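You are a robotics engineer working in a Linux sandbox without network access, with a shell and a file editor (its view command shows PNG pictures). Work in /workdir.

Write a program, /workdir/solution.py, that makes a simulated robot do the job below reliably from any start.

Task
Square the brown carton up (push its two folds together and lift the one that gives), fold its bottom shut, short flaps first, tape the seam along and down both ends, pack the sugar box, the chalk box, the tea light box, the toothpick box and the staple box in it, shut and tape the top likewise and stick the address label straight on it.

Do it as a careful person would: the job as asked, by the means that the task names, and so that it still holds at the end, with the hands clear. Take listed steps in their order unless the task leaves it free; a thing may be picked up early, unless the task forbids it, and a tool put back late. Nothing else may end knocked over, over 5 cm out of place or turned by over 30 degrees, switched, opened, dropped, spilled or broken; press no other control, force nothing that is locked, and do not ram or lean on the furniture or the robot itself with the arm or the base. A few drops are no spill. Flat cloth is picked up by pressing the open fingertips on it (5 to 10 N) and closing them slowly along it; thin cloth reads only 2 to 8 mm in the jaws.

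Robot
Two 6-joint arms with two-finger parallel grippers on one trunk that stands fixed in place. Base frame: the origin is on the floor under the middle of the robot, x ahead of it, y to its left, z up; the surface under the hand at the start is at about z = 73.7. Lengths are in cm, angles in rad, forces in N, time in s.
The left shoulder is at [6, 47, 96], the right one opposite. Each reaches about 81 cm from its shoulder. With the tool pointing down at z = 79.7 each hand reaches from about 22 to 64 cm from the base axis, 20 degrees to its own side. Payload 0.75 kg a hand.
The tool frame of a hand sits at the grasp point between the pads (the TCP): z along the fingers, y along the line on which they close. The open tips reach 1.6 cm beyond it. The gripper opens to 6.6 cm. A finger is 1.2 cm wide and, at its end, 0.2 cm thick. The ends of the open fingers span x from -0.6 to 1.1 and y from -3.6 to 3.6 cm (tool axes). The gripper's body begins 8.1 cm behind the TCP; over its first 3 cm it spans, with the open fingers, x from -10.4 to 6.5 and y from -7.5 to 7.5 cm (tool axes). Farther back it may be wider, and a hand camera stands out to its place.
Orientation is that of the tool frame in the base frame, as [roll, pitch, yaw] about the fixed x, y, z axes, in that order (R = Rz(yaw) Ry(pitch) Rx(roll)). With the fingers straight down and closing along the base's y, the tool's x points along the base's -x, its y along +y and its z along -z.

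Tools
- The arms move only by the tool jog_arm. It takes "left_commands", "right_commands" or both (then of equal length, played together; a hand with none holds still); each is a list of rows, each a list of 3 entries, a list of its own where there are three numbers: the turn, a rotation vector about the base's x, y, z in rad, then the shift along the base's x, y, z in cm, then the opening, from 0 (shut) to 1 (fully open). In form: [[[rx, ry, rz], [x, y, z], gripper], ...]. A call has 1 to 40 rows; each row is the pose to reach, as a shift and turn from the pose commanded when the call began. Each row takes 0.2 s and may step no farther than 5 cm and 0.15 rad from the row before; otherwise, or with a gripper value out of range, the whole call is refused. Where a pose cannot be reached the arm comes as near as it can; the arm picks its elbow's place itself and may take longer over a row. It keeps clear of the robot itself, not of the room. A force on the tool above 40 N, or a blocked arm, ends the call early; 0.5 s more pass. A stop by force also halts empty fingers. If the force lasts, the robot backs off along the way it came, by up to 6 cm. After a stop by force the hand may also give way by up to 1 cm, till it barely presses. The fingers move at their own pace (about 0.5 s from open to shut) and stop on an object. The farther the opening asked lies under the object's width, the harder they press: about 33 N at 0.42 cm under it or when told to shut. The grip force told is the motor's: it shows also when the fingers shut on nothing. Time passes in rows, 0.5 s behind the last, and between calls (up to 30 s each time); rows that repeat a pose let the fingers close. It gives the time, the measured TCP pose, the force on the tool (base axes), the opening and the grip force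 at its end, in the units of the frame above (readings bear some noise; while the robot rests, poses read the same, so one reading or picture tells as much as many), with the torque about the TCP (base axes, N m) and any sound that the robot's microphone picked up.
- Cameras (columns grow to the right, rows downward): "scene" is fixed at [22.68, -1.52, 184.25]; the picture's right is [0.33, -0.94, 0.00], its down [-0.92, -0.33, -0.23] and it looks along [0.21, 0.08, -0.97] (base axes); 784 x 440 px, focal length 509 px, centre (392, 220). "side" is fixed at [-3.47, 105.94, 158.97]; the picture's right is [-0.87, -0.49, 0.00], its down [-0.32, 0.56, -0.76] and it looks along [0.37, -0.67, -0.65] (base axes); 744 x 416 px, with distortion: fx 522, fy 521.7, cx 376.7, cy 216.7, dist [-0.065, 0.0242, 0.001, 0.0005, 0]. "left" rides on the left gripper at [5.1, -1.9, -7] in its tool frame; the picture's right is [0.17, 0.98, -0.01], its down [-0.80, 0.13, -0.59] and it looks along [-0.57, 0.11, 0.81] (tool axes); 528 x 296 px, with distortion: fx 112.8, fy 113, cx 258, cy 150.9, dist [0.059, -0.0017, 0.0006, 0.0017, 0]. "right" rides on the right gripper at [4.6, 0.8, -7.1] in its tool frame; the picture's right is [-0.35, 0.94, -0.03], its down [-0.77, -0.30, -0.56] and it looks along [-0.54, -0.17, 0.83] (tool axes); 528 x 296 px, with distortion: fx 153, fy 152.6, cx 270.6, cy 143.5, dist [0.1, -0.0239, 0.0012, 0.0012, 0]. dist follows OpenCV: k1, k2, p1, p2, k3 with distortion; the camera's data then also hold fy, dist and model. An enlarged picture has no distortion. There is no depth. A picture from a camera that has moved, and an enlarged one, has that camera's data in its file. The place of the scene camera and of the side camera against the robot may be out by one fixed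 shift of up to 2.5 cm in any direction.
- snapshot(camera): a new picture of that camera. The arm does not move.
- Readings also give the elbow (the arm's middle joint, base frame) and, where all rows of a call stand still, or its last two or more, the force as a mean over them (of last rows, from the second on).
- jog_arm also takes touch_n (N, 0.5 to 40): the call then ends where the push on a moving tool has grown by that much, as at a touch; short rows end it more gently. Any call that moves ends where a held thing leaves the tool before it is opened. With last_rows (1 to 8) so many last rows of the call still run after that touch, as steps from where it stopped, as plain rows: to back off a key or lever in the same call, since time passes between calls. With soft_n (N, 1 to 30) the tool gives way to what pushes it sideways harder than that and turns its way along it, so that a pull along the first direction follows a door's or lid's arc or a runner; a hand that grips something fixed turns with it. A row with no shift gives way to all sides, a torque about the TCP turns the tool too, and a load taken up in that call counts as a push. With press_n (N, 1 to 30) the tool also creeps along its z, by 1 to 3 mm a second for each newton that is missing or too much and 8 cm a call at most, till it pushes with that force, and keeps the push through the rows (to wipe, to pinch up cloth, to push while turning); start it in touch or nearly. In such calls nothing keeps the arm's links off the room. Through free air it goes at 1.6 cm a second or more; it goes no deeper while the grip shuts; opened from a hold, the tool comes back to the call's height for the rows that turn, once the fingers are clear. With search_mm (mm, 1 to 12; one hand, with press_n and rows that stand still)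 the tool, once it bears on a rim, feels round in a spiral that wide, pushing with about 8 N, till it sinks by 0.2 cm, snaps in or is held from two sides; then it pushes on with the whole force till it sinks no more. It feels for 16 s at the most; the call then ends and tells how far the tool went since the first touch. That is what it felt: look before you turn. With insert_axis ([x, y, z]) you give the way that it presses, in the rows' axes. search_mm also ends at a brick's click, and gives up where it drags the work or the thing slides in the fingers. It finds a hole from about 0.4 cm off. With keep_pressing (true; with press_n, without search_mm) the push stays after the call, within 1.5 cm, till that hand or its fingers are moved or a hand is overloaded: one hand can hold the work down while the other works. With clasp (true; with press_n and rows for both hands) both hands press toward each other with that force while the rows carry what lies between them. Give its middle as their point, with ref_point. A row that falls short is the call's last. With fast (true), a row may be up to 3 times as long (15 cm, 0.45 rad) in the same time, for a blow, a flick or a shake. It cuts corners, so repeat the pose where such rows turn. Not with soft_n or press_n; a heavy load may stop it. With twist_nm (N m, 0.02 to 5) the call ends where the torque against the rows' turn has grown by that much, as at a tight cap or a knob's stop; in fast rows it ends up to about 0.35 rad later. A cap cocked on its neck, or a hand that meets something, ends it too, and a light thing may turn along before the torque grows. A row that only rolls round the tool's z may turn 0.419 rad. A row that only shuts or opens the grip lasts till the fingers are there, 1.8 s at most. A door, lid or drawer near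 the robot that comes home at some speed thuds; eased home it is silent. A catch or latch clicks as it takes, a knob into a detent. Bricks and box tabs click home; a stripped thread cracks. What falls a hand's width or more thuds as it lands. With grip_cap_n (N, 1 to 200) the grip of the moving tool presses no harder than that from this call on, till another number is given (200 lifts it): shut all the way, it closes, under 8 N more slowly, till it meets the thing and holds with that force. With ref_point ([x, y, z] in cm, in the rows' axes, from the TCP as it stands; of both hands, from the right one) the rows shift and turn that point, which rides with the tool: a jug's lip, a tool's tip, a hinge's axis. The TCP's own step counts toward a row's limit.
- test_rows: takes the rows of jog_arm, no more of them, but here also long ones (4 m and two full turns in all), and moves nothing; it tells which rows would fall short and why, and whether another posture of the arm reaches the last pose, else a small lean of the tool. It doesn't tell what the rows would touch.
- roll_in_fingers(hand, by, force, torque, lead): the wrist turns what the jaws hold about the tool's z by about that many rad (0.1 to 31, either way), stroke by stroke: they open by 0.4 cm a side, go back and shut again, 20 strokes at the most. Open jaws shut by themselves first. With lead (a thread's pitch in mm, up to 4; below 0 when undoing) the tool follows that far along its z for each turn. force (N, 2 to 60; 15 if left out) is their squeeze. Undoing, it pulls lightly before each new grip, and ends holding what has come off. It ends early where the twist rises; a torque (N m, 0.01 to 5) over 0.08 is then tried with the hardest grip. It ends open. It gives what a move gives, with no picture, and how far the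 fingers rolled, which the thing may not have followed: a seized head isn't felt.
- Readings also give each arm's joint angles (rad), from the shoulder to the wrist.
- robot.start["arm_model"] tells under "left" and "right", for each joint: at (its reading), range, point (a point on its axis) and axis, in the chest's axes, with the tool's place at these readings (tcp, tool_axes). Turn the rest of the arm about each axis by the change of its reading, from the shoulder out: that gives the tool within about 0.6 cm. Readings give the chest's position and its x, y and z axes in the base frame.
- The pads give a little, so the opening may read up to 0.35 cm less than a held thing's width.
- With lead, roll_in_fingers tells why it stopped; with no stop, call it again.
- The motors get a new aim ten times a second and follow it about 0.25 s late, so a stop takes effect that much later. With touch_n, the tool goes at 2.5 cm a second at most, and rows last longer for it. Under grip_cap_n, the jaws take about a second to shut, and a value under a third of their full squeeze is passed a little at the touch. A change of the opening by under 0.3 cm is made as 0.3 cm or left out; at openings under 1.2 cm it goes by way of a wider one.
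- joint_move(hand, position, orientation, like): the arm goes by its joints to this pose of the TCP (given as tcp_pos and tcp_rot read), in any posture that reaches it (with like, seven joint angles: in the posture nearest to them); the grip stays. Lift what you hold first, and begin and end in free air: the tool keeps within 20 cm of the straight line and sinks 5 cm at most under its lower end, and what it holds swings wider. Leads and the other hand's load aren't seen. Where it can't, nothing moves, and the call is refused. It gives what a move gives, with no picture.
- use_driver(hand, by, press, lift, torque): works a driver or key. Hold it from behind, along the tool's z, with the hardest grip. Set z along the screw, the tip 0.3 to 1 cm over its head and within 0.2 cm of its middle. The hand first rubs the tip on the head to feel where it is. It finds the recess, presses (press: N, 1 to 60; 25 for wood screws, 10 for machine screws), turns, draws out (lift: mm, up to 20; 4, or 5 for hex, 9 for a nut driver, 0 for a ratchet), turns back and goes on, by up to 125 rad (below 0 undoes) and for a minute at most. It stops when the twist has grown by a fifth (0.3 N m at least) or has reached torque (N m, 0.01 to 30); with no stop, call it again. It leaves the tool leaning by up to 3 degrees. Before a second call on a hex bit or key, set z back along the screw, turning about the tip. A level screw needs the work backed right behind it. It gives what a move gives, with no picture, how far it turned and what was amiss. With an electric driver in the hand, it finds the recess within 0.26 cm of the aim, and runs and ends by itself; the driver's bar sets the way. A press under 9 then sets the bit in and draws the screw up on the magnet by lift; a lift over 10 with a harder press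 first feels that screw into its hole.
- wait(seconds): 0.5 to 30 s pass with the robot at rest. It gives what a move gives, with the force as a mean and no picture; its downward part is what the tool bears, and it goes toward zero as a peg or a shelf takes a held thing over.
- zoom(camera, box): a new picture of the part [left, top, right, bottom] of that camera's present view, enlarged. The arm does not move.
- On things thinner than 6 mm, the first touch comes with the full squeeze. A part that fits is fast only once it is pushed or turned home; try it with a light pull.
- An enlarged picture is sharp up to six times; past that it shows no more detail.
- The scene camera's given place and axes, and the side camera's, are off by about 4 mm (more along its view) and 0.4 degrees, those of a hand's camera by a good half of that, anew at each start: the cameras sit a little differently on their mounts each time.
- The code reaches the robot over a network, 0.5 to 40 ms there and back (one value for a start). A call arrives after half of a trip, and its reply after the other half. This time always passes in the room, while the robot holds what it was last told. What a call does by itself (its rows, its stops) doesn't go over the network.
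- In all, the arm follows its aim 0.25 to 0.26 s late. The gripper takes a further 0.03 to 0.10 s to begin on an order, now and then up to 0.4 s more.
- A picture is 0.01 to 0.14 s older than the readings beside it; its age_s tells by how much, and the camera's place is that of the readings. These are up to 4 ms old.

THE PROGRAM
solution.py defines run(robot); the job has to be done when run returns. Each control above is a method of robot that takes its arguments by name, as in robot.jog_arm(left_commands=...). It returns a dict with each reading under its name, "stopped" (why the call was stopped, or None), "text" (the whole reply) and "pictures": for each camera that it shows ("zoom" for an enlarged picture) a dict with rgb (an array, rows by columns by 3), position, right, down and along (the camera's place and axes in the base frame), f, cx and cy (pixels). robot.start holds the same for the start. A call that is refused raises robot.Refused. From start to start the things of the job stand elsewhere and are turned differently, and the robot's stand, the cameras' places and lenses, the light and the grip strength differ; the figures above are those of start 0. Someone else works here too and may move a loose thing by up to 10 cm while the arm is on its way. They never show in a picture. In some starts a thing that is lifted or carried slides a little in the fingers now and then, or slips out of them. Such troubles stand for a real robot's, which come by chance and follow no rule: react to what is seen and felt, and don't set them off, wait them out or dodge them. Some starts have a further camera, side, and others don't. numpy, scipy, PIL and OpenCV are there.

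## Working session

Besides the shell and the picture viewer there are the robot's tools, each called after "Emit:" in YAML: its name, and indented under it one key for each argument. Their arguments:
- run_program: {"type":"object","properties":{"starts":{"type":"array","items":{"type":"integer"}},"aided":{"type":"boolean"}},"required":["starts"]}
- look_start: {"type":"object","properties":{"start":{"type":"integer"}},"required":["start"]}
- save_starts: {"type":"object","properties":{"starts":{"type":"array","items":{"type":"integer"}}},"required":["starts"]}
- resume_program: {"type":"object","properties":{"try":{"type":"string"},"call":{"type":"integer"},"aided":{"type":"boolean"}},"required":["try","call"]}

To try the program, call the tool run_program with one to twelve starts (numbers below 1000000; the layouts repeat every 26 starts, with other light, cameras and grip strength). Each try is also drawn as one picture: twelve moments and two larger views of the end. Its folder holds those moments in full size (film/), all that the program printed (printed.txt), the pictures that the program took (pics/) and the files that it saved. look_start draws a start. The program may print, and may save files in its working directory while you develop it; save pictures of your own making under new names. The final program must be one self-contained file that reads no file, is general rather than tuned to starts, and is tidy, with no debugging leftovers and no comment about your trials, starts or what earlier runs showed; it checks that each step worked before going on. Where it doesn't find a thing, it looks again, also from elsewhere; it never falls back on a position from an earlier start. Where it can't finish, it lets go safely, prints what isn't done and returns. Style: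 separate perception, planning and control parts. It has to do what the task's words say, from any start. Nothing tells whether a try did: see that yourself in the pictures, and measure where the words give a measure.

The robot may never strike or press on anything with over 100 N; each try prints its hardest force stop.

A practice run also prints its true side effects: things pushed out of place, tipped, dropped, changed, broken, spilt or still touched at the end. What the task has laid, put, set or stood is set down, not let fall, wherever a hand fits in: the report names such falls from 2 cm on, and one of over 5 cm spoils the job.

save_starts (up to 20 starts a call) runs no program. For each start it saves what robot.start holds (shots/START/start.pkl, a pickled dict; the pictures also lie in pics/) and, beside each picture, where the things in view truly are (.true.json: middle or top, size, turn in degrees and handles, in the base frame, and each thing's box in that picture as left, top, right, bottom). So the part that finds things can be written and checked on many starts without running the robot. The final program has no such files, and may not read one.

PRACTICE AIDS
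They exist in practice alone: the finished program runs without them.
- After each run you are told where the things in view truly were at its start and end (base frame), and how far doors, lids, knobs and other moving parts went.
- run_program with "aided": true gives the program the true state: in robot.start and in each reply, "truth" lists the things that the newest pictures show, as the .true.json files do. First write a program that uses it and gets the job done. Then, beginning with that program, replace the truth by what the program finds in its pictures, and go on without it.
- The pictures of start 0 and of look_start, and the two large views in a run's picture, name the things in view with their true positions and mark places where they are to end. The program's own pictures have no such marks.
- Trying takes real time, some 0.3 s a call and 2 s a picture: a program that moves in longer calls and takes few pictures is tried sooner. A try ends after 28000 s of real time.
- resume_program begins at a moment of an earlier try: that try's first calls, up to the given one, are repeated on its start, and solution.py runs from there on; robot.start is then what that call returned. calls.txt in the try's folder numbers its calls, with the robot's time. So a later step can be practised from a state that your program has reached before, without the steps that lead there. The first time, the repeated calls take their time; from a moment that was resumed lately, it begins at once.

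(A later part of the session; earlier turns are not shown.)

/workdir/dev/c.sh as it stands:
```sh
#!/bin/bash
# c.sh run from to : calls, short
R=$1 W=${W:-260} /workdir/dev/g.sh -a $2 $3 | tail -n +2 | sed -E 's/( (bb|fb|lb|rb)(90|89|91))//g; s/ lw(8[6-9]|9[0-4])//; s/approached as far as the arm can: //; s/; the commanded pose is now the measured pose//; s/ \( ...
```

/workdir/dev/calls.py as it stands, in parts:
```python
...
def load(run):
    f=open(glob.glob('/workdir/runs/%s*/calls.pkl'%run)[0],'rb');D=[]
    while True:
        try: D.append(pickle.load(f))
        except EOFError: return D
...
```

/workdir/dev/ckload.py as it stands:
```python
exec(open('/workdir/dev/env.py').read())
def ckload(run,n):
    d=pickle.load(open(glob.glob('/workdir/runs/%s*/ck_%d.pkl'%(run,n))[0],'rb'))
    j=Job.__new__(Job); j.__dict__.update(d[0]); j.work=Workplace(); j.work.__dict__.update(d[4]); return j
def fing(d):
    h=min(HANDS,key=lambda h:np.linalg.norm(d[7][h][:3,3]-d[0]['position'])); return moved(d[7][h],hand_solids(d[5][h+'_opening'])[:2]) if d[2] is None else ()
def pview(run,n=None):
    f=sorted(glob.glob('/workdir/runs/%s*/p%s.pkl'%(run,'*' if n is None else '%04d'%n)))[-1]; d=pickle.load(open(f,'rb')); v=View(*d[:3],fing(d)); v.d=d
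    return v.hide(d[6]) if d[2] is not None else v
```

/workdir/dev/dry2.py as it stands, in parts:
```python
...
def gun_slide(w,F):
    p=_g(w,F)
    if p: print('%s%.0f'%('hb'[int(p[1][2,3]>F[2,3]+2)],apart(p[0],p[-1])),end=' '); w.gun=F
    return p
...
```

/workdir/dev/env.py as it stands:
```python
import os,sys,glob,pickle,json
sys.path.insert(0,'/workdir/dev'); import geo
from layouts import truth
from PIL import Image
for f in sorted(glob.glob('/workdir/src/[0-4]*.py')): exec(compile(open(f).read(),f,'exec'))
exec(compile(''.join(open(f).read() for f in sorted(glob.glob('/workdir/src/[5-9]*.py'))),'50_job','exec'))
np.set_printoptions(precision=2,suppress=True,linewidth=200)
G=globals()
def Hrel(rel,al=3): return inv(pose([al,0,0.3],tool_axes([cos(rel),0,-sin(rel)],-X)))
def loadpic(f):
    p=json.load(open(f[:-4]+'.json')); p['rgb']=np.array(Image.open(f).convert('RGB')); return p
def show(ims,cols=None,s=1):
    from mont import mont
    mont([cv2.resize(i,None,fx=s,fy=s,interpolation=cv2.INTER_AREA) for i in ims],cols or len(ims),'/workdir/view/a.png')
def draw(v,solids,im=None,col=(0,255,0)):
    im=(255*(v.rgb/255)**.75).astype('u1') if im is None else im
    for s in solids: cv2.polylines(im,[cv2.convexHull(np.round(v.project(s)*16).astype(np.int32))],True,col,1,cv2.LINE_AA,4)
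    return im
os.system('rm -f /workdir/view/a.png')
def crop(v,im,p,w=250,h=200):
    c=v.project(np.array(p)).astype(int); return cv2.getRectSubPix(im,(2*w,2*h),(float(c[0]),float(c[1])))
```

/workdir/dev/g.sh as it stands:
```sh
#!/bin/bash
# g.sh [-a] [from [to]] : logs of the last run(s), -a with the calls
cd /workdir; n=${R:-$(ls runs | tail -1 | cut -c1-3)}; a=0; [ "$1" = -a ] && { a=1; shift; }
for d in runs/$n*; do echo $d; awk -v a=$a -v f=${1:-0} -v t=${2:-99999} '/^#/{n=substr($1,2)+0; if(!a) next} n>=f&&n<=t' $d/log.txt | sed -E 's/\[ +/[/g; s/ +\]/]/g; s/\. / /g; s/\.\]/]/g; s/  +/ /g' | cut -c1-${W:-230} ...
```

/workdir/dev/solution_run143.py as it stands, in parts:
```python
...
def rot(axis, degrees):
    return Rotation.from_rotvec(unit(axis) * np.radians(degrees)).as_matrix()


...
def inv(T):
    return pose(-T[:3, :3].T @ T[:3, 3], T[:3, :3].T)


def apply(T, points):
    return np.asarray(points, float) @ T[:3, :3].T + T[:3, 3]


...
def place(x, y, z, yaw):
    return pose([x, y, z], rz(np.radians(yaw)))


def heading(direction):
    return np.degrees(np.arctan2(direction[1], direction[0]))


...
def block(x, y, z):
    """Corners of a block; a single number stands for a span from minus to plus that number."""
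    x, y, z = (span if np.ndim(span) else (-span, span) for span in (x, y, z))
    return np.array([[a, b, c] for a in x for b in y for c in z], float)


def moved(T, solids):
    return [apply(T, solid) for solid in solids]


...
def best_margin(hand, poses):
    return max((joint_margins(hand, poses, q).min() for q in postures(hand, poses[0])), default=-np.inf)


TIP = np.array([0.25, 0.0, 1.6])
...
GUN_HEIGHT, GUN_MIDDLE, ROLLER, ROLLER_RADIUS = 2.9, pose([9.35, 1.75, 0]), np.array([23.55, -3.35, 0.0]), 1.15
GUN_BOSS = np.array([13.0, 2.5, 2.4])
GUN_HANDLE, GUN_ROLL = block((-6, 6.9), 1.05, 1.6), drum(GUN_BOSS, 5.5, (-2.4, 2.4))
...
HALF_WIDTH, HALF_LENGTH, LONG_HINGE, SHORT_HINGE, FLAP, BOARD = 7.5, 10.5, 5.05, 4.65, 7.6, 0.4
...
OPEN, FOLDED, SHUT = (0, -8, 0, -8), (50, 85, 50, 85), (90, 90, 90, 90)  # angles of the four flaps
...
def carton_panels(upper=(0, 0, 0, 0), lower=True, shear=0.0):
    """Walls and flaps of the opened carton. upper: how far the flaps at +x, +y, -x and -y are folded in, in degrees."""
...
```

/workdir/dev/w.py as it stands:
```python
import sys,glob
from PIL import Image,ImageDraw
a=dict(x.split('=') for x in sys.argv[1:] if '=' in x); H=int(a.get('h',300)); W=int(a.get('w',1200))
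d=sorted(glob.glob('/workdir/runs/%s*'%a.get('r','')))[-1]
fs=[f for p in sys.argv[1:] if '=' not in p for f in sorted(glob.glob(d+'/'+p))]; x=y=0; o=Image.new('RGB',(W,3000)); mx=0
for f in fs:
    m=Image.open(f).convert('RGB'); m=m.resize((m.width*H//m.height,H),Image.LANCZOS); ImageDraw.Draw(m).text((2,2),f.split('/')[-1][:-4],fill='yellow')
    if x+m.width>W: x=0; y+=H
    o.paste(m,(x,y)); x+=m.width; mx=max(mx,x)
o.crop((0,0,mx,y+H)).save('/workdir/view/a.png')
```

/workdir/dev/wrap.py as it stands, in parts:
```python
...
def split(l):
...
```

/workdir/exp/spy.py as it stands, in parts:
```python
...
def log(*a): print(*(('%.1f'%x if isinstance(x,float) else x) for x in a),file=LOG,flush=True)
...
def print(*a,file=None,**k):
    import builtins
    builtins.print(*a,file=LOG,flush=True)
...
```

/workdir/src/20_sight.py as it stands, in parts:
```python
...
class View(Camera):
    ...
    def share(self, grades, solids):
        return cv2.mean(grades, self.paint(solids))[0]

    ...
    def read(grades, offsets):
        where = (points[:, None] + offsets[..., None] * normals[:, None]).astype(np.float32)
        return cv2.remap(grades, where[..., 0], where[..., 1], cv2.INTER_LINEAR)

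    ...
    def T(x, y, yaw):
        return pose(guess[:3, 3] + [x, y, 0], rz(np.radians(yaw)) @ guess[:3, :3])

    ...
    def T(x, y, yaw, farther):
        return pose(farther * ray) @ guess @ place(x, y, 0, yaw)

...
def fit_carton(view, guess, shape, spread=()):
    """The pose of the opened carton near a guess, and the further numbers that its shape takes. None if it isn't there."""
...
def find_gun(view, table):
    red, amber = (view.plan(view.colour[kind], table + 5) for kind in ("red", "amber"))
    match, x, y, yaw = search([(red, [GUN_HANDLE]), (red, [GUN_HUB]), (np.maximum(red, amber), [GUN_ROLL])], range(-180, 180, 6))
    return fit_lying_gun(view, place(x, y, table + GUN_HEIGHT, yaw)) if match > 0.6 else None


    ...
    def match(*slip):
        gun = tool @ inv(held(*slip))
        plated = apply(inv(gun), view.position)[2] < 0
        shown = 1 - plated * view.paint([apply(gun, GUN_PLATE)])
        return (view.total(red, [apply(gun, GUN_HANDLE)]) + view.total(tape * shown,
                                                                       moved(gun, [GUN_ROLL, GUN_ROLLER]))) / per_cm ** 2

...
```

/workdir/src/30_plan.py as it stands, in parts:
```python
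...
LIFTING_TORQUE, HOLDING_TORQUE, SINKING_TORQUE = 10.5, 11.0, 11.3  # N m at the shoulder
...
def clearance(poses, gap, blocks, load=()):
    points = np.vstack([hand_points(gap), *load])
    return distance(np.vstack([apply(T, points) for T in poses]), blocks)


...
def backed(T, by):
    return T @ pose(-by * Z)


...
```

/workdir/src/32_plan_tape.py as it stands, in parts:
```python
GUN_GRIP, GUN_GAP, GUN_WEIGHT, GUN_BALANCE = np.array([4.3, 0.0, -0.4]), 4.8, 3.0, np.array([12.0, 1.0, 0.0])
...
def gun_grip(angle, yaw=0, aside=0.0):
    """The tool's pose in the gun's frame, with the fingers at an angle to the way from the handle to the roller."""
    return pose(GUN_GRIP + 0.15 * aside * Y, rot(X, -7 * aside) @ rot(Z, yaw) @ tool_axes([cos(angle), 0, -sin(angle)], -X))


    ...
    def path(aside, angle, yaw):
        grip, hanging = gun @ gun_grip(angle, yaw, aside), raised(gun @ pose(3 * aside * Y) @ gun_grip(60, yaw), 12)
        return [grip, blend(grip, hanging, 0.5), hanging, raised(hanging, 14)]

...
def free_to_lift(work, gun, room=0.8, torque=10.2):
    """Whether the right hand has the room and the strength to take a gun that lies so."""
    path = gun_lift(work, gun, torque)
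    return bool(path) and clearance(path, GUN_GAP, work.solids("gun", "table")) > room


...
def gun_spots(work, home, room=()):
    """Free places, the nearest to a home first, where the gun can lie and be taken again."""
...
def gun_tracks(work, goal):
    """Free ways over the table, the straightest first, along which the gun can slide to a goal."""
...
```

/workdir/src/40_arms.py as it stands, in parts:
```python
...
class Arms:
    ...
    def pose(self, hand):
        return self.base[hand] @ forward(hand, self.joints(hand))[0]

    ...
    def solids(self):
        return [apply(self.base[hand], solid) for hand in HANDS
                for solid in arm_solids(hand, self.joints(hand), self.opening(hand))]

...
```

```bash
cd /workdir && cat > /tmp/a.py <<'E'
exec(open('/workdir/dev/ckload.py').read())
R='149_start1046'
j=ckload(R,679); w=j.work
pp=lambda T: None if T is None else ((T@GUN_MIDDLE)[:2,3].round(1),round(heading(T[:3,0])))
print(pp(j.gun_home),pp(w.gun),w.table)
ims=[]
for n in (683,700,716,732):
    v=pview(R,n); g=find_gun(v,w.table); t=v.d[3]['red tape gun']; print(n,pp(g),t['centre'],t['yaw'],t['tilt'],apply(g,GUN_BOSS),apply(place(*t['centre'],t['yaw'])@inv(GUN_MIDDLE),GUN_BOSS))
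    w.gun=g; p=gun_slide(w,j.gun_home); print(p[1][:3,:3].T.round(2).tolist(),apply(p[1],TIP))
    if n<701: ims.append(crop(v,draw(v,moved(j.gun_home,[GUN_HANDLE,GUN_ROLL])),[55,-30,76],300,250))
show(ims,2,.9)
E
python3 /tmp/a.py; grep -l "bear" /dev/null; grep -c . /dev/null
```

```text
(array([ 50.7, -30.4]), 15) (array([ 58.7, -44.4]), 51) 74.2031424172365
683 (array([ 57.6, -45.1]), 63) [57.6, -44.8, 77.2] 63.0 0 [ 58.57 -41.5   79.5 ] [ 58.59 -41.21  79.6 ]
[[-0.43, -0.84, -0.34], [-0.89, 0.45, 0.0], [0.16, 0.3, -0.94]] [ 58.57 -41.5   79.39]
700 (array([ 62.7, -26.4]), 42) [62.8, -26.9, 77.2] 40.0 0 [ 64.95 -23.46  79.5 ] [ 65.11 -23.98  79.6 ]
[[-0.7, -0.62, -0.34], [-0.66, 0.75, 0.0], [0.26, 0.23, -0.94]] [ 64.95 -23.46  79.39]
716 (array([ 62.8, -26.7]), 41) [62.9, -27.2, 77.2] 40.0 0 [ 65.04 -23.73  79.5 ] [ 65.21 -24.28  79.6 ]
[[-0.7, -0.62, -0.34], [-0.66, 0.75, 0.0], [0.26, 0.23, -0.94]] [ 65.04 -23.73  79.39]
732 (array([ 62.7, -27.1]), 42) [62.7, -27.5, 77.2] 41.0 0 [ 64.89 -24.1   79.5 ] [ 64.96 -24.54  79.6 ]
[[-0.7, -0.63, -0.34], [-0.67, 0.75, 0.0], [0.26, 0.23, -0.94]] [ 64.89 -24.1   79.39]
0
```

View /workdir/view/a.png

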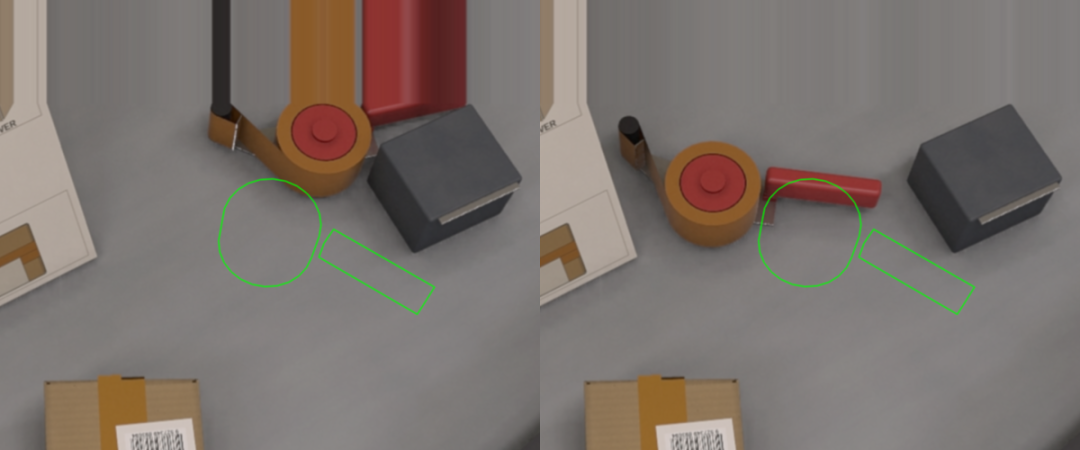

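```bash
cd /workdir && sed -n '1,92p' src/32_plan_tape.py | grep -v '^$' | sed -n '1,200p' | awk '/def (gun_grip|gun_lift|free_to_lift|label_room|bench_room|round_bench)/{p=1} /^def /&&!/def (gun_grip|gun_lift|free_to_lift|label_room|bench_room|round_bench)/{p=0} p||/^[A-Z]/'; sed -n '/def bear/,/^$/p;/def descend/,/^$/p' src/40_arms.py; cat > /tmp/a.py <<'E'
exec(open('/workdir/dev/ckload.py').read())
R='149_start1046'
j=ckload(R,679); w=j.work
pp=lambda T: None if T is None else ((T@GUN_MIDDLE)[:2,3].round(1),round(heading(T[:3,0])))
for n in (683,700):
    v=pview(R,n); w.gun=find_gun(v,w.table); print(n,free_to_lift(w,w.gun,.2,LIFTING_TORQUE),[pp(s) for s in islice(gun_spots(w,j.gun_home),3)])
    for tr in islice(gun_tracks(w,j.gun_home),1):
      for aside,angle in product((0,),(80,60,40)):
        hold=gun_grip(angle,0,aside); path = [backed(tr[0] @ hold, 7), *(T @ hold for T in tr), backed(tr[-1] @ hold, 7)]
        print(angle,'%.2f'%best_margin('right',path),'%.2f'%best_margin('right',path[:2]),'%.2f'%best_margin('right',path[-2:]),*['%.1f'%clearance(p, GUN_GAP, w.solids("gun", "table")) for p in(path,path[:2],path[-2:])])
E
python3 /tmp/a.py; grep -c "" /dev/null; for f in runs/1[34]*/log.txt; do awk -v f=$f '/^#[0-9]* r /{o=$0; sub(/.* o /,"",o); sub(/ .*/,"",o); if(st==1){print f,$1,po,o; st=0} if(p==4.8&&(o>=2.6&&o<=3.0)){st=1;po=o} p=o}' $f; done | sed 's/runs.//; s/.log.txt//' | tr '\n' ';'
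```

```text
GUN_GRIP, GUN_GAP, GUN_WEIGHT, GUN_BALANCE = np.array([4.3, 0.0, -0.4]), 4.8, 3.0, np.array([12.0, 1.0, 0.0])
TAPING_HOLD = pose([5.2, 0, 0], tool_axes([cos(100), 0, -sin(100)], -X))
ON_WALL, ON_LID = HALF_LENGTH + BOARD + ROLLER_RADIUS, LID + ROLLER_RADIUS
def gun_grip(angle, yaw=0, aside=0.0):
    """The tool's pose in the gun's frame, with the fingers at an angle to the way from the handle to the roller."""
    return pose(GUN_GRIP + 0.15 * aside * Y, rot(X, -7 * aside) @ rot(Z, yaw) @ tool_axes([cos(angle), 0, -sin(angle)], -X))
def gun_lift(work, gun, torque=LIFTING_TORQUE):
    """The right hand's path from the handle of the lying gun up to where the gun hangs free; None if it is out of reach."""
    def path(aside, angle, yaw):
        grip, hanging = gun @ gun_grip(angle, yaw, aside), raised(gun @ pose(3 * aside * Y) @ gun_grip(60, yaw), 12)
        return [grip, blend(grip, hanging, 0.5), hanging, raised(hanging, 14)]
    paths = [path(*how) for how in product((0, 1, -1, 1.8, -1.8), (80, 60), (0, 6, -6, 12, -12))]
    paths = [path
             for path in paths if reachable("right", path, (GUN_WEIGHT / 2, TIP), torque=torque - 0.3) and handy("right", path[0])
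             and reachable("right", path[-1:], gun_burden(gun_grip(25)), torque=torque)]
    return max(paths, key=lambda path: min(0.9, clearance(path[:3], GUN_GAP, work.solids("gun", "table"))), default=None)
def free_to_lift(work, gun, room=0.8, torque=10.2):
    """Whether the right hand has the room and the strength to take a gun that lies so."""
    path = gun_lift(work, gun, torque)
    return bool(path) and clearance(path, GUN_GAP, work.solids("gun", "table")) > room
    def bear(self, hand, force, deepest=2.5):
        """Lowers a hand till it bears on something with a force. False if it finds nothing so near."""
        while deepest > 0 and self.force(hand)[2] < force - 1:
            step = np.clip(0.05 * (force - self.force(hand)[2]), 0.15, 0.35)
            self.shift(hand, -step * Z)
            deepest -= step
        return deepest > 0

    def descend(self, hand, path, speed):
        """Lowers a hand along a path. False if it comes down on something."""
        self.go(hand, path, speed=speed)
        if self.overshoot(hand)[2] > 0.6:
            self.settle(hand, within=0.6, tries=2)
        return self.overshoot(hand)[2] < 0.85
683 True [(array([ 50.7, -30.4]), 15), (array([ 50.7, -30.4]), 3), (array([ 50.7, -30.4]), 27)]
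80 -0.11 0.46 -0.01 1.1 1.1 2.0
60 -2.32 0.46 -0.31 -1.6 0.1 0.5
40 -0.14 0.37 0.03 -3.3 -1.4 -0.5
700 True [(array([ 50.7, -30.4]), 15), (array([ 50.7, -30.4]), 3), (array([ 50.7, -30.4]), 27)]
80 -0.11 0.34 -0.01 2.0 3.7 2.0
60 -2.32 0.36 -0.31 -0.7 -0.1 0.5
40 -0.14 0.36 0.03 -2.7 -2.3 -0.5
0
130_start27 #647 2.8 2.8;130_start28 #655 2.8 2.8;130_start45 #182 2.8 2.8;130_start51 #682 2.8 2.8;132_start31 #690 2.8 2.8;132_start32 #641 2.8 2.8;132_start55 #704 2.8 2.8;132_start73 #120 2.8 2.8;132_start73 #264 2.6 2.2;138_start110 #686 2.8 2.7;138_start48 #81 2.8 2.8;139_start67 #75 2.8 2.8;139_start67 #240 2.8 2.8;139_start67 #810 2.8 2.8;139_start92 #129 2.8 2.8;140_start1001 #721 2.8 2.8;141_start1009 #115 2.8 2.7;141_start1009 #248 2.7 2.6;141_start1010 #80 2.8 2.8;141_start1013 #785 2.8 2.8;141_start1014 #612 2.6 2.2;141_start1015 #713 2.8 2.8;141_start1016 #84 2.8 2.8;141_start1017 #689 2.8 2.8;142_start1012 #689 2.9 2.8;145_start1022 #213 2.7 0.0;145_start1022 #232 2.8 2.8;145_start1022 #265 2.6 2.2;145_start1025 #681 2.8 2.8;148_start1030 #705 2.8 2.8;148_start1035 #116 2.8 2.8;148_start1036 #76 2.8 2.8;148_start1039 #713 2.8 2.8;149_start1034 #347 2.8 2.7;149_start1043 #97 2.8 2.8;149_start1043 #804 2.7 2.6;149_start1045 #708 2.8 2.8;149_start1046 #707 2.8 0.0;149_start1046 #723 2.8 0.0;149_start1046 #740 2.8 0.0;149_start1048 #763 2.8 2.8;
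```

```bash
cd /workdir && F='s/ e \[[^]]*\]//g; s/|.* C\[/C[/; s/  */ /g'; dev/c.sh 149_start1034 262 371 | sed "$F" | cut -c1-130 | awk '{c=$0; sub(/.*C\[/,"",c); if(c==p) sub(/C\[.*/,""); if($0~/^#/) p=c; print}'; ls runs/149_start1034/ | grep -E "^v0(2[5-9]|3)" | tr '\n' ' '
```

```text
#263 r [59.3 -29.2 82.4] F [-7 -2 1] o 4.8 C[33.1 -3.8 86.5] -46 90
#264 r [59.7 -29.2 82.6] F [-8 -3 1] o 4.8 
#265 r [59.5 -28.8 82.6] F [-8 -3 1] o 4.8 
#267 r [60.1 -28.1 76.3] F [-8 -3 1] o 4.8 
#268 r [60.4 -28 74.3] F [-7 -3 2] o 4.8 
#269 r [60.6 -27.8 74.4] F [-1 0 0] o 2.2 
#270 r [60.9 -27.7 100.3] F [1 1 -8] o 2.2 
#271 r [42 -32.1 105.8] F [6 2 -3] o 2.2 
#272 r [43.2 -31.6 114.6] F [6 2 -3] o 2.2 
#273 r [43 -31.6 121.5] F [-5 -2 -3] o 2.2 
#274 r [43 -31.6 121.5] F [-5 -2 -4] o 2.2 
#276 l [32.7 5.5 102.2] F [1 -1 3] o 6.6 r [60.5 -20 112.8] F [-6 -2 -4] o 2.2 
#277 l [32.8 5.7 94.2] F [2 -1 5] o 6.6 C[33.1 -3.9 86.5] -45 90
#278 l [32.7 5.6 92] F [-3 5 17] o 6.5 C[33.2 -3.7 86.5] -46 90
#279 r [62.1 -22 90.8] F [-2 -1 -2] o 2.2 
#282 r [62.4 -21.2 88.3] F [-5 -2 0] o 2.2 
#283 r [61.4 -20.2 88] F [3 -3 -2] o 2.2 C[33.1 -3.6 86.5] -46 90
#284 r [61.3 -20.2 87.8] F [8 -3 -5] o 2.2 
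#285 r [61.3 -20.3 87.7] F [7 -2 -6] o 2.2 
#286 r [61.3 -20.3 87.8] F [8 -4 -6] o 2.2 
#287 r [61.2 -20.4 87.7] F [8 -4 -7] o 2.2 
#288 r [61.1 -20.4 87.6] F [12 -3 -9] o 2.2 
#289 r [61.2 -20.4 89.7] F [12 -4 -11] o 2.2 C[33 -3.6 86.5] -46 90
#290 r [61.1 -20.4 91.4] F [11 -4 -11] o 2.2 C[32.9 -3.5 86.5] -46 90
#291 r [60.9 -20.5 91.5] F [11 -6 -10] o 2.2 C[32.9 -3.4 86.5] -46 90
#292 r [59.5 -17.8 92.1] F [7 -2 -8] o 2.2 C[32.7 -3.1 86.5] -45 90
#293 r [59.3 -18.1 91.9] F [9 -2 -10] o 2.2 
------_____
Trying again: the tape did not stick.
#294 l [32.6 5.5 92.2] F [1 -2 -1] o 6.6 r [59.1 -18.4 91.9] F [1 1 -1] o 2.2 C[32.4 -3.1 86.5] -46 90
#295 l [32.6 5.5 92.2] F [0 -1 -1] o 6.6 
#296 l [31.4 8.9 97.4] F [-1 -1 -4] o 6.6 
#297 r [54.7 -21 92.8] F [5 3 -10] o 2.2 C[30.7 -2.5 86.5] -49 90
#298 l [10 76.1 106.2] F [0 1 -3] o 6.6 
#299 r [43.6 -31.9 114.6] F [6 2 -3] o 2.2 C[29.9 -3 86.5] -54 90
#300 r [46 -32.1 112.3] F [-3 -2 -5] o 2.2 
 !300 right hand out of reach, row 5 (row 5: the arm can't take that pose from this posture; short by 1.0 cm and .052 rad) [1.41, 
#301 
#302 r [42.2 -31.8 106.5] F [-5 -1 -7] o 2.2 
#303 r [60.9 -28 100.7] F [-8 -2 -5] o 2.2 
#304 r [60.8 -27.9 86.6] F [2 0 -2] o 2.2 
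#305 r [60.6 -28.5 75] F [-9 -3 0] o 2.2 
#306 r [60.5 -28.2 75.1] F [-7 -2 1] o 4.8 
#307 r [59.5 -28.8 82.9] F [7 2 -1] o 4.8 
#308 r [10.1 -76 106.2] F [1 -5 2] o 4.8 
#314 r [59.3 -28.8 82.6] F [-8 -2 0] o 4.8 
#315 r [59.5 -29.1 82.6] F [-7 -2 0] o 4.8 
#317 r [60.6 -28.7 76.6] F [-8 -2 3] o 4.8 
#318 r [60.9 -28.6 74.6] F [-8 -2 2] o 4.8 
#319 r [61.1 -28.4 74.7] F [-4 -2 2] o 2.2 
#320 r [61.4 -28.7 100.4] F [2 0 -7] o 2.2 
#321 r [42.1 -31.9 106.3] F [6 2 -2] o 2.2 
#322 r [45.9 -32 111.9] F [5 2 -3] o 2.2 
 !322 right hand out of reach, row 11 (row 11: the arm can't take that pose from this posture; short by 1.6 cm and .087 rad) [1.41
#323 
#324 r [43.5 -31.3 114.9] F [6 1 -2] o 2.2 
#325 r [43.3 -31.5 122] F [-4 -2 -3] o 2.2 
#326 r [43.4 -31.5 121.9] F [-4 -2 -4] o 2.2 
#328 l [37.9 64.8 103.8] F [1 1 2] o 6.6 r [54 -23.4 114] F [-1 0 0] o .0 
 !328 stopped in row 11 (right hand): the held thing left the tool; the commanded pose is now th heard: thud
#329 
#330 
Trying again: stopped in row 11 (right hand): the held thing left the tool.
#331 l [37.7 64.5 103.6] F [0 -1 -1] o 6.6 r [54 -23.4 113.7] F [2 1 -2] o .0 
#332 l [37.7 64.5 103.7] F [1 0 0] o 6.6 
#333 l [36.3 64.8 110.5] F [-3 -2 -5] o 6.6 
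#334 r [49.7 -25.9 114.8] F [0 1 -4] o .0 
#335 l [9.9 75.8 106.3] F [0 4 1] o 6.6 r [10 -75.9 106.2] F [0 0 -4] o .0 
#341 r [62.4 -23.5 85.7] F [-8 -3 0] o 4.8 
#342 r [62.9 -24.1 85.5] F [-8 -4 1] o 4.8 
#343 r [65.4 -24.6 79.6] F [-10 -4 1] o 4.8 
#344 r [65.6 -24.5 79.5] F [-3 -1 1] o 4.8 
#345 r [65.6 -24.6 79.5] F [-12 -4 7] o 4.8 
#346 r [65.6 -24.1 79.4] F [0 2 6] o 2.8 
#347 r [60.1 -22.9 79.5] F [10 3 0] o 2.7 
#348 r [59.9 -22.5 79.4] F [3 1 0] o 4.8 
#349 r [57.3 -22.3 85.3] F [7 3 -2] o 4.8 
#350 r [10 -76.1 105.8] F [0 -4 2] o 4.8 
#355 r [61 -32.5 82.9] F [-8 -1 0] o 4.8 
#356 r [61 -32.9 82.4] F [4 0 1] o 4.8 
#357 r [60.6 -33.1 81.9] F [6 1 -1] o 4.8 
#358 r [60.6 -33.2 81.9] F [6 1 -1] o 4.8 
#360 r [61.5 -31.9 76.8] F [-8 -2 1] o 4.8 
#361 r [61.7 -31.5 75.1] F [-7 -1 2] o 4.8 
#362 r [61.9 -31.4 75.1] F [-3 -1 3] o 2.3 
#363 r [58.7 -31 101.5] F [-10 -1 -7] o 2.2 
#364 r [42.3 -31.9 106.2] F [6 3 -1] o 2.2 
#365 r [43.6 -31.2 114.8] F [5 1 -3] o 2.2 
#366 r [43.2 -31.4 121.8] F [-5 -1 -3] o 2.2 
#367 r [43.1 -31.4 121.9] F [-5 -2 -3] o 2.2 
#369 l [24.2 74.3 104.5] F [-1 -1 -2] o 6.6 r [49.5 -26.9 119] F [-1 0 0] o .0 
 !369 stopped in row 6 (right hand): the held thing left the tool; the commanded pose is now the heard: thud
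#370 
#371 
FAIL [('steps', 2791), ('tape_bottom', 2555), ('tape', 2413), ('persist', 1704), ('tape_seam', 2405), ('tape_first_half', 2348), (
v0258_carton.png v0275_carton.png v0280_carton.png v0281_gun.png v0309_carton.png v0327_carton.png v0336_carton.png v0368_carton.png 
```

```bash
cd /workdir && dev/c.sh 149_start1034 282 293 | cut -c1-70; echo; grep -n "rRR\|-RR" runs/148_start1034/log.txt | head -1; dev/c.sh 148_start1034 217 230 | cut -c1-70;  python3 dev/w.py '1034/v0281_gun' '1034/v0280' '1034/v0309'
```

```text
#282 r [62.4 -21.2 88.3] e [-.5 -.2 -.9] F [-5 -2 0] o 2.2 | fb12 C[33
#283 r [61.4 -20.2 88] e [-.9 .3 -.9] F [3 -3 -2] o 2.2 | fb12 C[33.1 
#284 r [61.3 -20.2 87.8] e [-.5 -.3 -1.1] F [8 -3 -5] o 2.2 | fb12 C[3
#285 r [61.3 -20.3 87.7] e [-.3 -.6 -1.2] F [7 -2 -6] o 2.2 | fb12 C[3
#286 r [61.3 -20.3 87.8] e [-.1 -.8 -1.1] F [8 -4 -6] o 2.2 | fb12 C[3
#287 r [61.2 -20.4 87.7] e [0 -1.1 -1.2] F [8 -4 -7] o 2.2 | fb12 C[33
#288 r [61.1 -20.4 87.6] e [.2 -1.4 -1.3] F [12 -3 -9] o 2.2 | fb12 C[
#289 r [61.2 -20.4 89.7] e [.5 -1.5 -1] F [12 -4 -11] o 2.2 | fb12 C[3
#290 r [61.1 -20.4 91.4] e [.5 -1.8 -1] F [11 -4 -11] o 2.2 | fb12 C[3
#291 r [60.9 -20.5 91.5] e [.6 -2.1 -1] F [11 -6 -10] o 2.2 | fb12 C[3
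#292 r [59.5 -17.8 92.1] e [-.6 .3 -.6] F [7 -2 -8] o 2.2 | fb12 C[32.
#293 r [59.3 -18.1 91.9] e [-.1 -.7 -1] F [9 -2 -10] o 2.2 | fb12 C[32
------_____
Trying again: the tape did not stick.

191:--rRRR
#217 r [44.7 -3.6 112.8] e [0 .1 -.5] F [0 0 -8] o 2.2 | C[32.1 -3.9 8
#218 r [44.7 -3.6 112.8] e [0 0 -.4] F [0 1 -2] o 2.2 | C[32.1 -3.9 86
#219 r [44.6 -3.6 112] e [-.1 0 -.8] F [0 1 0] o 2.2 | C[32.1 -3.9 86.
#220 r [44.7 -3.7 112.1] e [0 -.1 0] F [0 0 5] o 2.2 | C[32.1 -3.9 86.
 !220 heard: rip
#221 r [43.3 -2.2 112] e [.5 -.4 .3] F [-3 -5 7] o 2.2 | C[32.1 -3.9 8
 !221 heard: rip
#222 r [41.3 -.3 112.1] e [.4 -.5 .4] F [-2 -4 7] o 2.2 | C[32.1 -3.9 
 !222 heard: rip
#223 r [39.4 1.5 112.1] e [.4 -.5 .3] F [-1 -5 7] o 2.2 | C[32.1 -3.9 
 !223 heard: rip
--rRRR
#224 r [39.7 1.4 113.8] e [.1 0 -.5] F [1 1 -8] o 2.2 | C[32.1 -3.9 86
#225 l [31.5 5.2 93.9] e [-.3 0 .1] F [-1 -2 -3] o 6.6 | C[31.9 -3.6 8
#226 l [26 10.8 103.9] e [-.2 -.1 -.4] F [1 0 -2] o 6.6 | C[31.9 -3.6 
#227 l [23.8 13.9 101.6] e [-.1 .1 0] F [-2 3 -2] o 6.6 | C[31.9 -3.6 
#228 l [26.8 11.3 99.7] e [.1 .3 .1] F [-1 4 -1] o 6.6 | C[31.9 -3.6 8
#229 l [29 9.1 87.6] e [.1 .2 0] F [-2 4 0] o 6.6 | C[32.1 -3.8 86.5] 
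#230 l [38.3 -.3 87.8] e [.2 0 .2] F [-4 6 0] o 6.6 r [48.8 -7.8 114.2Traceback (most recent call last):
    fh = fp.fileno()
         ^^^^^^^^^
AttributeError: '_idat' object has no attribute 'fileno'

During handling of the above exception, another exception occurred:

Traceback (most recent call last):
  File "/workdir/dev/w.py", line 10, in <module>
    o.crop((0,0,mx,y+H)).save('/workdir/view/a.png')
    ~~~~~~~~~~~~~~~~~~~~~~~~~^^^^^^^^^^^^^^^^^^^^^^^
ValueError: cannot write empty image
```

View /workdir/view/a.png

```text
The path /workdir/view/a.png does not exist. Please provide a valid path.
```

```bash
cd /workdir; cat dev/w.py; dev/c.sh 148_start1034 204 216 | cut -c1-62; python3 - <<'E'
exec(open('/workdir/dev/env.py').read())
ims=[np.array(Image.open('/workdir/runs/149_start1034/'+f).convert('RGB')) for f in('v0281_gun.png','v0280_carton.png','v0309_carton.png')]
show([cv2.resize(i,(int(i.shape[1]*430/i.shape[0]),430)) for i in ims])
E
```

```text
import sys,glob
from PIL import Image,ImageDraw
a=dict(x.split('=') for x in sys.argv[1:] if '=' in x); H=int(a.get('h',300)); W=int(a.get('w',1200))
d=sorted(glob.glob('/workdir/runs/%s*'%a.get('r','')))[-1]
fs=[f for p in sys.argv[1:] if '=' not in p for f in sorted(glob.glob(d+'/'+p))]; x=y=0; o=Image.new('RGB',(W,3000)); mx=0
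for f in fs:
    m=Image.open(f).convert('RGB'); m=m.resize((m.width*H//m.height,H),Image.LANCZOS); ImageDraw.Draw(m).text((2,2),f.split('/')[-1][:-4],fill='yellow')
    if x+m.width>W: x=0; y+=H
    o.paste(m,(x,y)); x+=m.width; mx=max(mx,x)
o.crop((0,0,mx,y+H)).save('/workdir/view/a.png')
#204 l [31.7 5.1 94.5] e [-.1 -.1 .2] F [1 -1 6] o 6.6 | bb68 
#205 l [31.5 5 92.3] e [-.3 -.3 .4] F [1 2 16] o 6.6 | C[32.1 
#206 r [61.4 -21.5 91.3] e [-.3 .1 -.6] F [-2 -2 -1] o 2.2 | C
 held#208 [4.8 0 -.5] rel109 G[4.6 .1 .7] rel108 tw0 ca0
#209 r [61.7 -20.8 88.9] e [-.2 .1 -.4] F [-5 -2 -1] o 2.2 | C
#210 r [60.9 -19.7 88.7] e [-.5 .7 -.3] F [3 -2 -1] o 2.2 | C[
 !210 heard: rip
#211 r [60.8 -19.9 88.5] e [0 -.1 -.5] F [7 -3 -4] o 2.2 | C[3
#212 r [60.6 -19.9 90] e [0 -.3 -.7] F [10 -2 -11] o 2.2 | C[3
#213 r [59.9 -18.6 92.4] e [-.5 .8 -.1] F [5 1 -6] o 2.2 | C[3
 !213 heard: rip
r-_R
#214 r [61.2 -20.6 91.5] e [-.2 -.2 -.5] F [-5 -2 0] o 2.2 | C
 !214 heard: snap
#215 r [44.5 -3.7 112.7] e [-.1 .1 -.7] F [1 0 -8] o 2.2 | C[3
 held#216 [4.5 0 -.7] rel108 G[4.9 .3 .5] rel109 tw1 ca-1
```

View /workdir/view/a.png

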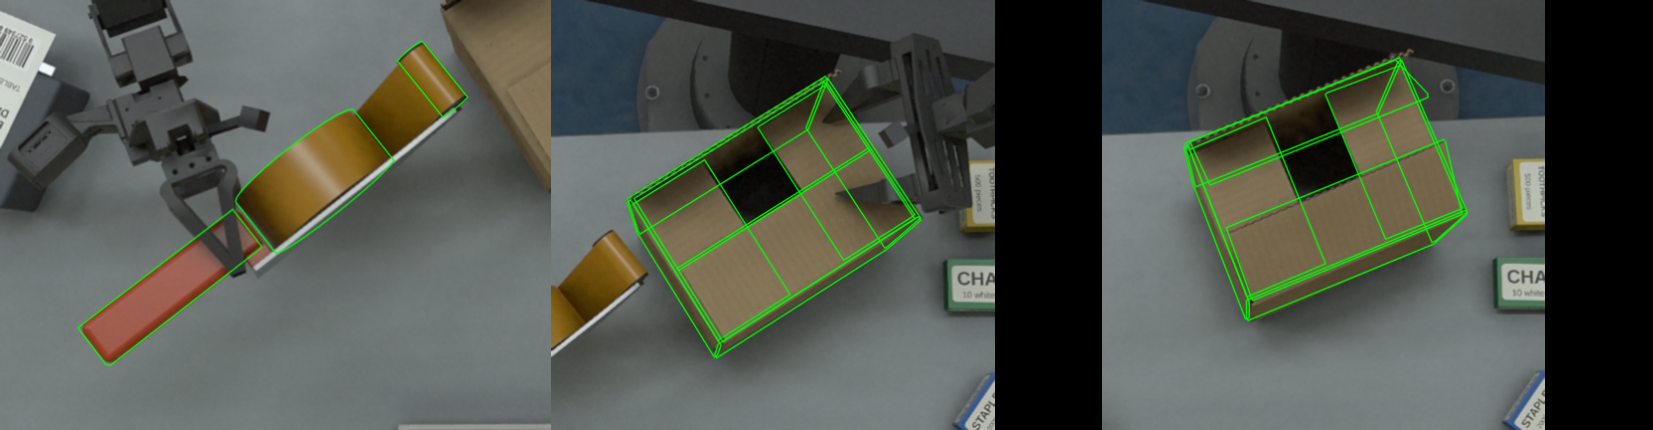

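```bash
cd /workdir && dev/c.sh 149_start1034 222 246 | cut -c1-175; sed -n '/^def near_flap_push/,/^$/p;/^def far_flap_grip/,/^$/p;/^def seam_hold/,/^$/p' src/3*.py; python3 dev/w.py r=149_start1034 h=330 'v02[0-4]*carton.png'
```

```text
#222 l [44.6 38.3 105.3] e [14.5 21.4 4.1] F [4 -3 0] o 5.0 | lb77 rb78 C[31.4 -3.5 86.5] -45 90
#223 l [30 17.2 101.2] e [-.1 .3 0] F [1 -5 0] o 5.0 | lb77 rb78 C[31.4 -3.5 86.5] -45 90
#224 l [32.7 15 99.8] e [-.1 .2 .1] F [-3 3 0] o 5.0 | lb77 rb78 C[31.4 -3.5 86.5] -45 90
#225 l [36.4 12.2 97.3] e [0 .2 .1] F [-2 4 0] o 5.0 | lb77 rb78 C[31.4 -3.5 86.5] -45 90
#226 l [36.5 12.1 97.4] e [.1 .1 .2] F [-2 4 0] o .2 | lb77 rb78 C[32.9 -4 86.5] -39 90
#227 r [35.1 1.3 101.1] e [-.2 .1 -.6] F [-5 -7 -2] o 6.6 | lb77 rb78 C[33 -4 86.5] -38 90
#228 r [34.9 1.1 89.7] e [-.5 0 0] F [-6 -6 2] o 6.6 | lb98 rb93 C[33 -4 86.5] -38 90
#229 l [33.8 9.3 95.9] e [.3 .2 .2] F [0 4 3] o .2 | bb42 lb99 rb94 C[32.5 -4.5 86.5] -42 90
#230 l [32.7 8.2 94] e [.2 .1 .2] F [0 4 4] o .2 r [35.2 .9 99.3] e [-.2 -.3 -.3] F [7 8 2] o 6.6 | bb66 rb87 C[32.5 -4.6 86.5] -42 90
#231 l [32.4 8 92.8] e [.1 .2 .2] F [0 4 5] o .2 | bb78 rb88 C[32.4 -4.6 86.5] -43 90
#232 r [27.1 .8 101.5] e [-.2 -.3 -.4] F [-3 -6 -3] o 6.6 | bb79 rb88 C[32.4 -4.6 86.5] -43 90
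#233 r [26.7 .8 96.4] e [-.5 -.3 -.5] F [1 0 1] o 6.6 | bb79 rb88 C[32.4 -4.6 86.5] -43 90
#234 l [32.1 7.7 92.7] e [-.2 -.1 .1] F [4 1 0] o .2 r [27.9 2.2 96.8] e [-.5 -.1 -.5] F [-8 -8 -3] o 6.6 | bb79 fb7 rb88 C[32 -4.8 86.5] -43 90
#235 l [32.1 7.7 92.7] e [-.2 -.1 .1] F [3 4 2] o .2 r [28.7 3.8 96.7] e [-1.1 .1 -.4] F [-9 -10 -2] o 6.6 | bb79 fb16 rb88 C[31.9 -4.9 86.5] -43 90
#236 l [32.1 7.7 92.7] e [-.2 -.1 .1] F [2 5 4] o .2 r [29.5 6.4 95.1] e [-2.2 .8 -.2] F [-6 2 7] o 6.6 | bb79 fb26 rb88 C[32 -4.9 86.5] -43 90
#237 l [32.4 7.8 92.7] e [.1 0 .1] F [2 1 2] o .2 r [29.6 7.4 93.3] e [-2.8 1.1 .2] F [-6 1 10] o 6.6 | bb79 bt2 fb27 rb88 C[32.4 -4.7 86.5] -43 90
#238 l [32.5 7.9 93.3] e [.2 .1 .7] F [0 4 7] o 1.4 r [29.7 7.4 93.4] e [-2.7 1.1 .3] F [-7 -2 10] o 6.6 | bb78 bt3 fb26 rb88 C[32.5 -4.7 86.5] -43 90
#239 l [29.1 10.9 92.8] e [0 -.1 0] F [1 -2 -4] o 1.5 | bb83 fb16 C[34.8 -5.4 86.5] -39 90
#240 r [31.4 6.9 93] e [-1.1 .5 1.3] F [-1 2 24] o 6.6 | bb82 fb16 ft-3 C[34.9 -5.2 86.5] -39 90
#241 l [29.3 19.1 103.7] e [-.1 0 -.3] F [1 -4 -1] o 1.5 | bb81 fb16 ft-3 C[34.9 -5.2 86.5] -39 90
#242 | bb81 fb16 ft-3 C[34.9 -5.2 86.5] -39 90
#243 r [32.2 6.2 100.7] e [-.3 -.2 -.4] F [0 2 -3] o 6.6 | bb47 fb12 lb88 rb85 C[35.8 -7 86.5] -34 90
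#244 l [19.4 74.8 103.9] e [9.4 -1.2 -2.1] F [-4 -2 -3] o 1.5 r [9.9 -76.3 105.4] e [-.1 -.3 -.6] F [0 -5 2] o 6.6 | C[35.8 -7 86.5] -34 90
#245 l [10 76 106.1] e [0 0 .1] F [-2 -4 -3] o 1.5 r [9.9 -76.3 105.4] e [-.1 -.3 -.6] F [1 -5 2] o 6.6 | C[35.8 -7 86.5] -34 90
 fit#246 [.4 -3.8] 10 [1 -6 0 -9 0] err .9 -.0 0 | 
CK shut_bottom 246 t=535
def far_flap_grip(tilt, angle, back=0.0, up=0.0):
    """The left hand holding the far long flap by its end. As the flap comes down, a tilt keeps the wrist over the platform."""
    corner = pose([BOARD / 2, 7.8, 5.8], rot(Z, np.interp(angle, [0, 30, 75], [6, 0, -tilt * (1 + back / 4)])))
    return pose([HALF_WIDTH, 0, LONG_HINGE + up], rot(Y, -angle)) @ corner @ at(back * Y, tool_axes([0, -cos(15), -sin(15)], -Z))

def near_flap_push(angle):
    lean, radius = np.interp(angle, [-70, -18, 10, 65], [42, 18, 18, 35]), np.interp(angle, [-76, -56], [9.5, 5.6])
    R = rot(Z, -45) @ tool_axes([0, sin(lean), -cos(lean)], -Z)
    return at(apply(pose([-HALF_WIDTH, 8.5, LONG_HINGE], rot(Y, angle)), [-BOARD / 2, 0, radius]), R,
              [-0.6, -3.3 * np.sign(R[0, 1]), 1.6])

def seam_hold(carton):
    """The open left hand's path down till a fingertip is on each long flap, near the seam's end, and its path away."""
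    def paths(yaw):
        held = at([0, 7.5, LID], rot(Z, yaw) @ tool_axes([0, -1, -1], -Z), [-0.6, 0, 1.6])
        return [[carton @ pose([0, y, up]) @ held for y, up in way]
                for way in (((0, 10), (0, 5), (0, 2), (0, -0.4)), np.linspace((0, 1.5), (8, 12), 5))]
```

View /workdir/view/a.png

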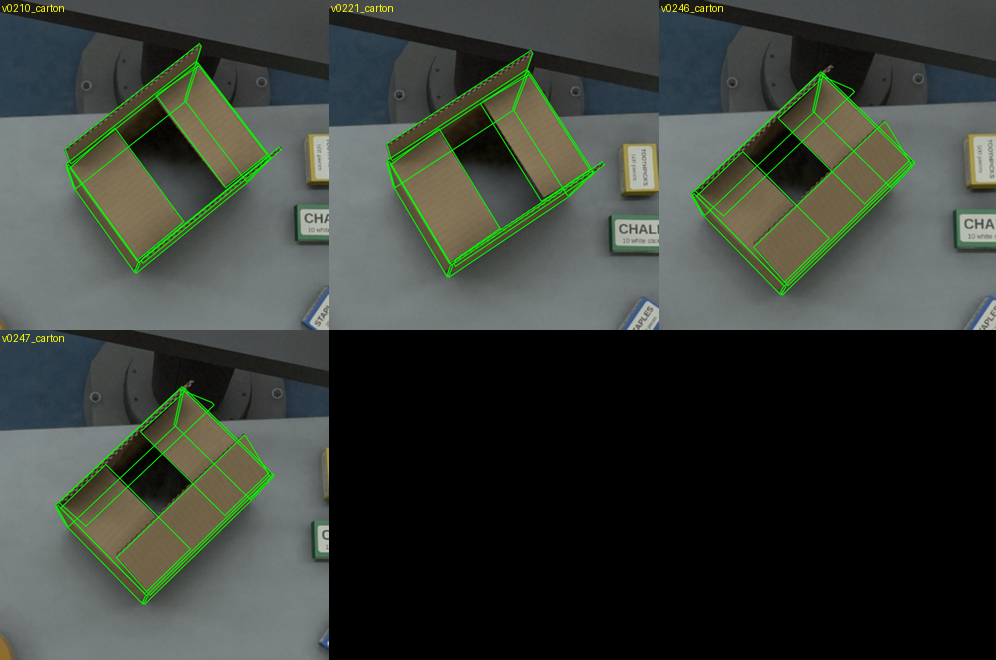

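```bash
cd /workdir && cat > /tmp/a.py <<'E'
exec(open('/workdir/dev/ckload.py').read())
import re
def cover(v,K,ang,side):
    P=apply(K@place(0,0,0,90*side)@pose([HALF_WIDTH,0,LONG_HINGE],rot(Y,-ang)),block((BOARD,BOARD),1.5,(4,6.5)))
    return v.share(v.colour['brown'],[P]),v.share(v.light,[P])
out=[]
ds=sorted(sum((glob.glob('/workdir/runs/%s_*'%r) for r in (138,139,140,141,142,145,148,149)),[]))[int(sys.argv[1])::2]
for d in ds:
    run=d.split('/')[-1]; L=open(d+'/log.txt').read()
    for nm,n in re.findall(r'CK (shut_\w+) (\d+)',L):
        n=int(n); j=ckload(run,n); fs=sorted(int(f[-15:-11]) for f in glob.glob(d+'/v*_carton.png') if int(f[-15:-11])<=n)
        v=pview(run,fs[-1]); low=j.foot>7
        r=fit_carton(v,j.carton,lambda s,*m:carton_panels(np.add(FOLDED,m),low,s),[4]+[25]*4); a=np.add(FOLDED,r[1][1:])
        row=[run,nm,fs[-1],a[0],a[2],*cover(v,r[0],a[0],0),*cover(v,r[0],a[2],2)]
        if low:
            v=pview(run,fs[-2]); r=fit_carton(v,j.bench,lambda s,*m:carton_panels(np.add((0,80,0,80),m),low,s),[4]+[25]*4)
            row+=[*cover(v,r[0],45,0),*cover(v,r[0],45,2)]
        out.append(row)
pickle.dump(out,open('/tmp/g%s.pkl'%sys.argv[1],'wb'))
E
python3 /tmp/a.py 0 & python3 /tmp/a.py 1; wait; python3 - <<'E'
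import pickle,numpy as np,re,glob
np.set_printoptions(precision=2,suppress=True)
o=pickle.load(open('/tmp/g0.pkl','rb'))+pickle.load(open('/tmp/g1.pkl','rb')); print(len(o))
bad=[x for x in o if x[0]=='149_start1034']; print(np.array(bad[0][3:])); o=[x for x in o if x not in bad]
for k,nm in enumerate(['afar','anear','far br','far li','near br','near li','open far br','li','open near br','li']): print(nm,np.percentile([x[3+k] for x in o if len(x)>3+k],[0,2,10,50,90,98,100]))
lag=[]
for f in glob.glob('/workdir/runs/1[34][0-9]_*/log.txt'):
    L=[l for l in open(f) if l.startswith('#')]
    for i,l in enumerate(L):
        m=re.match(r'#\d+ l .* o 1\.[3-6] r \[.*?\] e \[(.*?)\] F .* o 6\.',l)
        if m and ' o 0.2 r' in L[i-1]:
            m2=re.match(r'#\d+ r \[.*?\] e \[(.*?)\]',L[i+2])
            if m2: lag.append((np.linalg.norm(np.array(m[1].split(),float)[:2]),float(m2[1].split()[2]),f.split('/')[-2],l.split()[0]))
print(len(lag),np.percentile([x[0] for x in lag],[50,90,99]),np.percentile([x[1] for x in lag],[50,90,99,100])); print([(round(float(x[0]),1),*x[1:]) for x in sorted(lag)[-4:]])
E
```

```text
1112Traceback (most recent call last):
  File "/tmp/a.py", line 16, in <module>
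    v=pview(run,fs[-2]); r=fit_carton(v,j.bench,lambda s,*m:carton_panels(np.add((0,80,0,80),m),low,s),[4]+[25]*4)
                                        ^^^^^^^
AttributeError: 'Job' object has no attribute 'bench'
Traceback (most recent call last):
  File "/tmp/a.py", line 16, in <module>
    v=pview(run,fs[-2]); r=fit_carton(v,j.bench,lambda s,*m:carton_panels(np.add((0,80,0,80),m),low,s),[4]+[25]*4)
                                        ^^^^^^^
AttributeError: 'Job' object has no attribute 'bench'
Traceback (most recent call last):
  File "<stdin>", line 4, in <module>
IndexError: list index out of range
```

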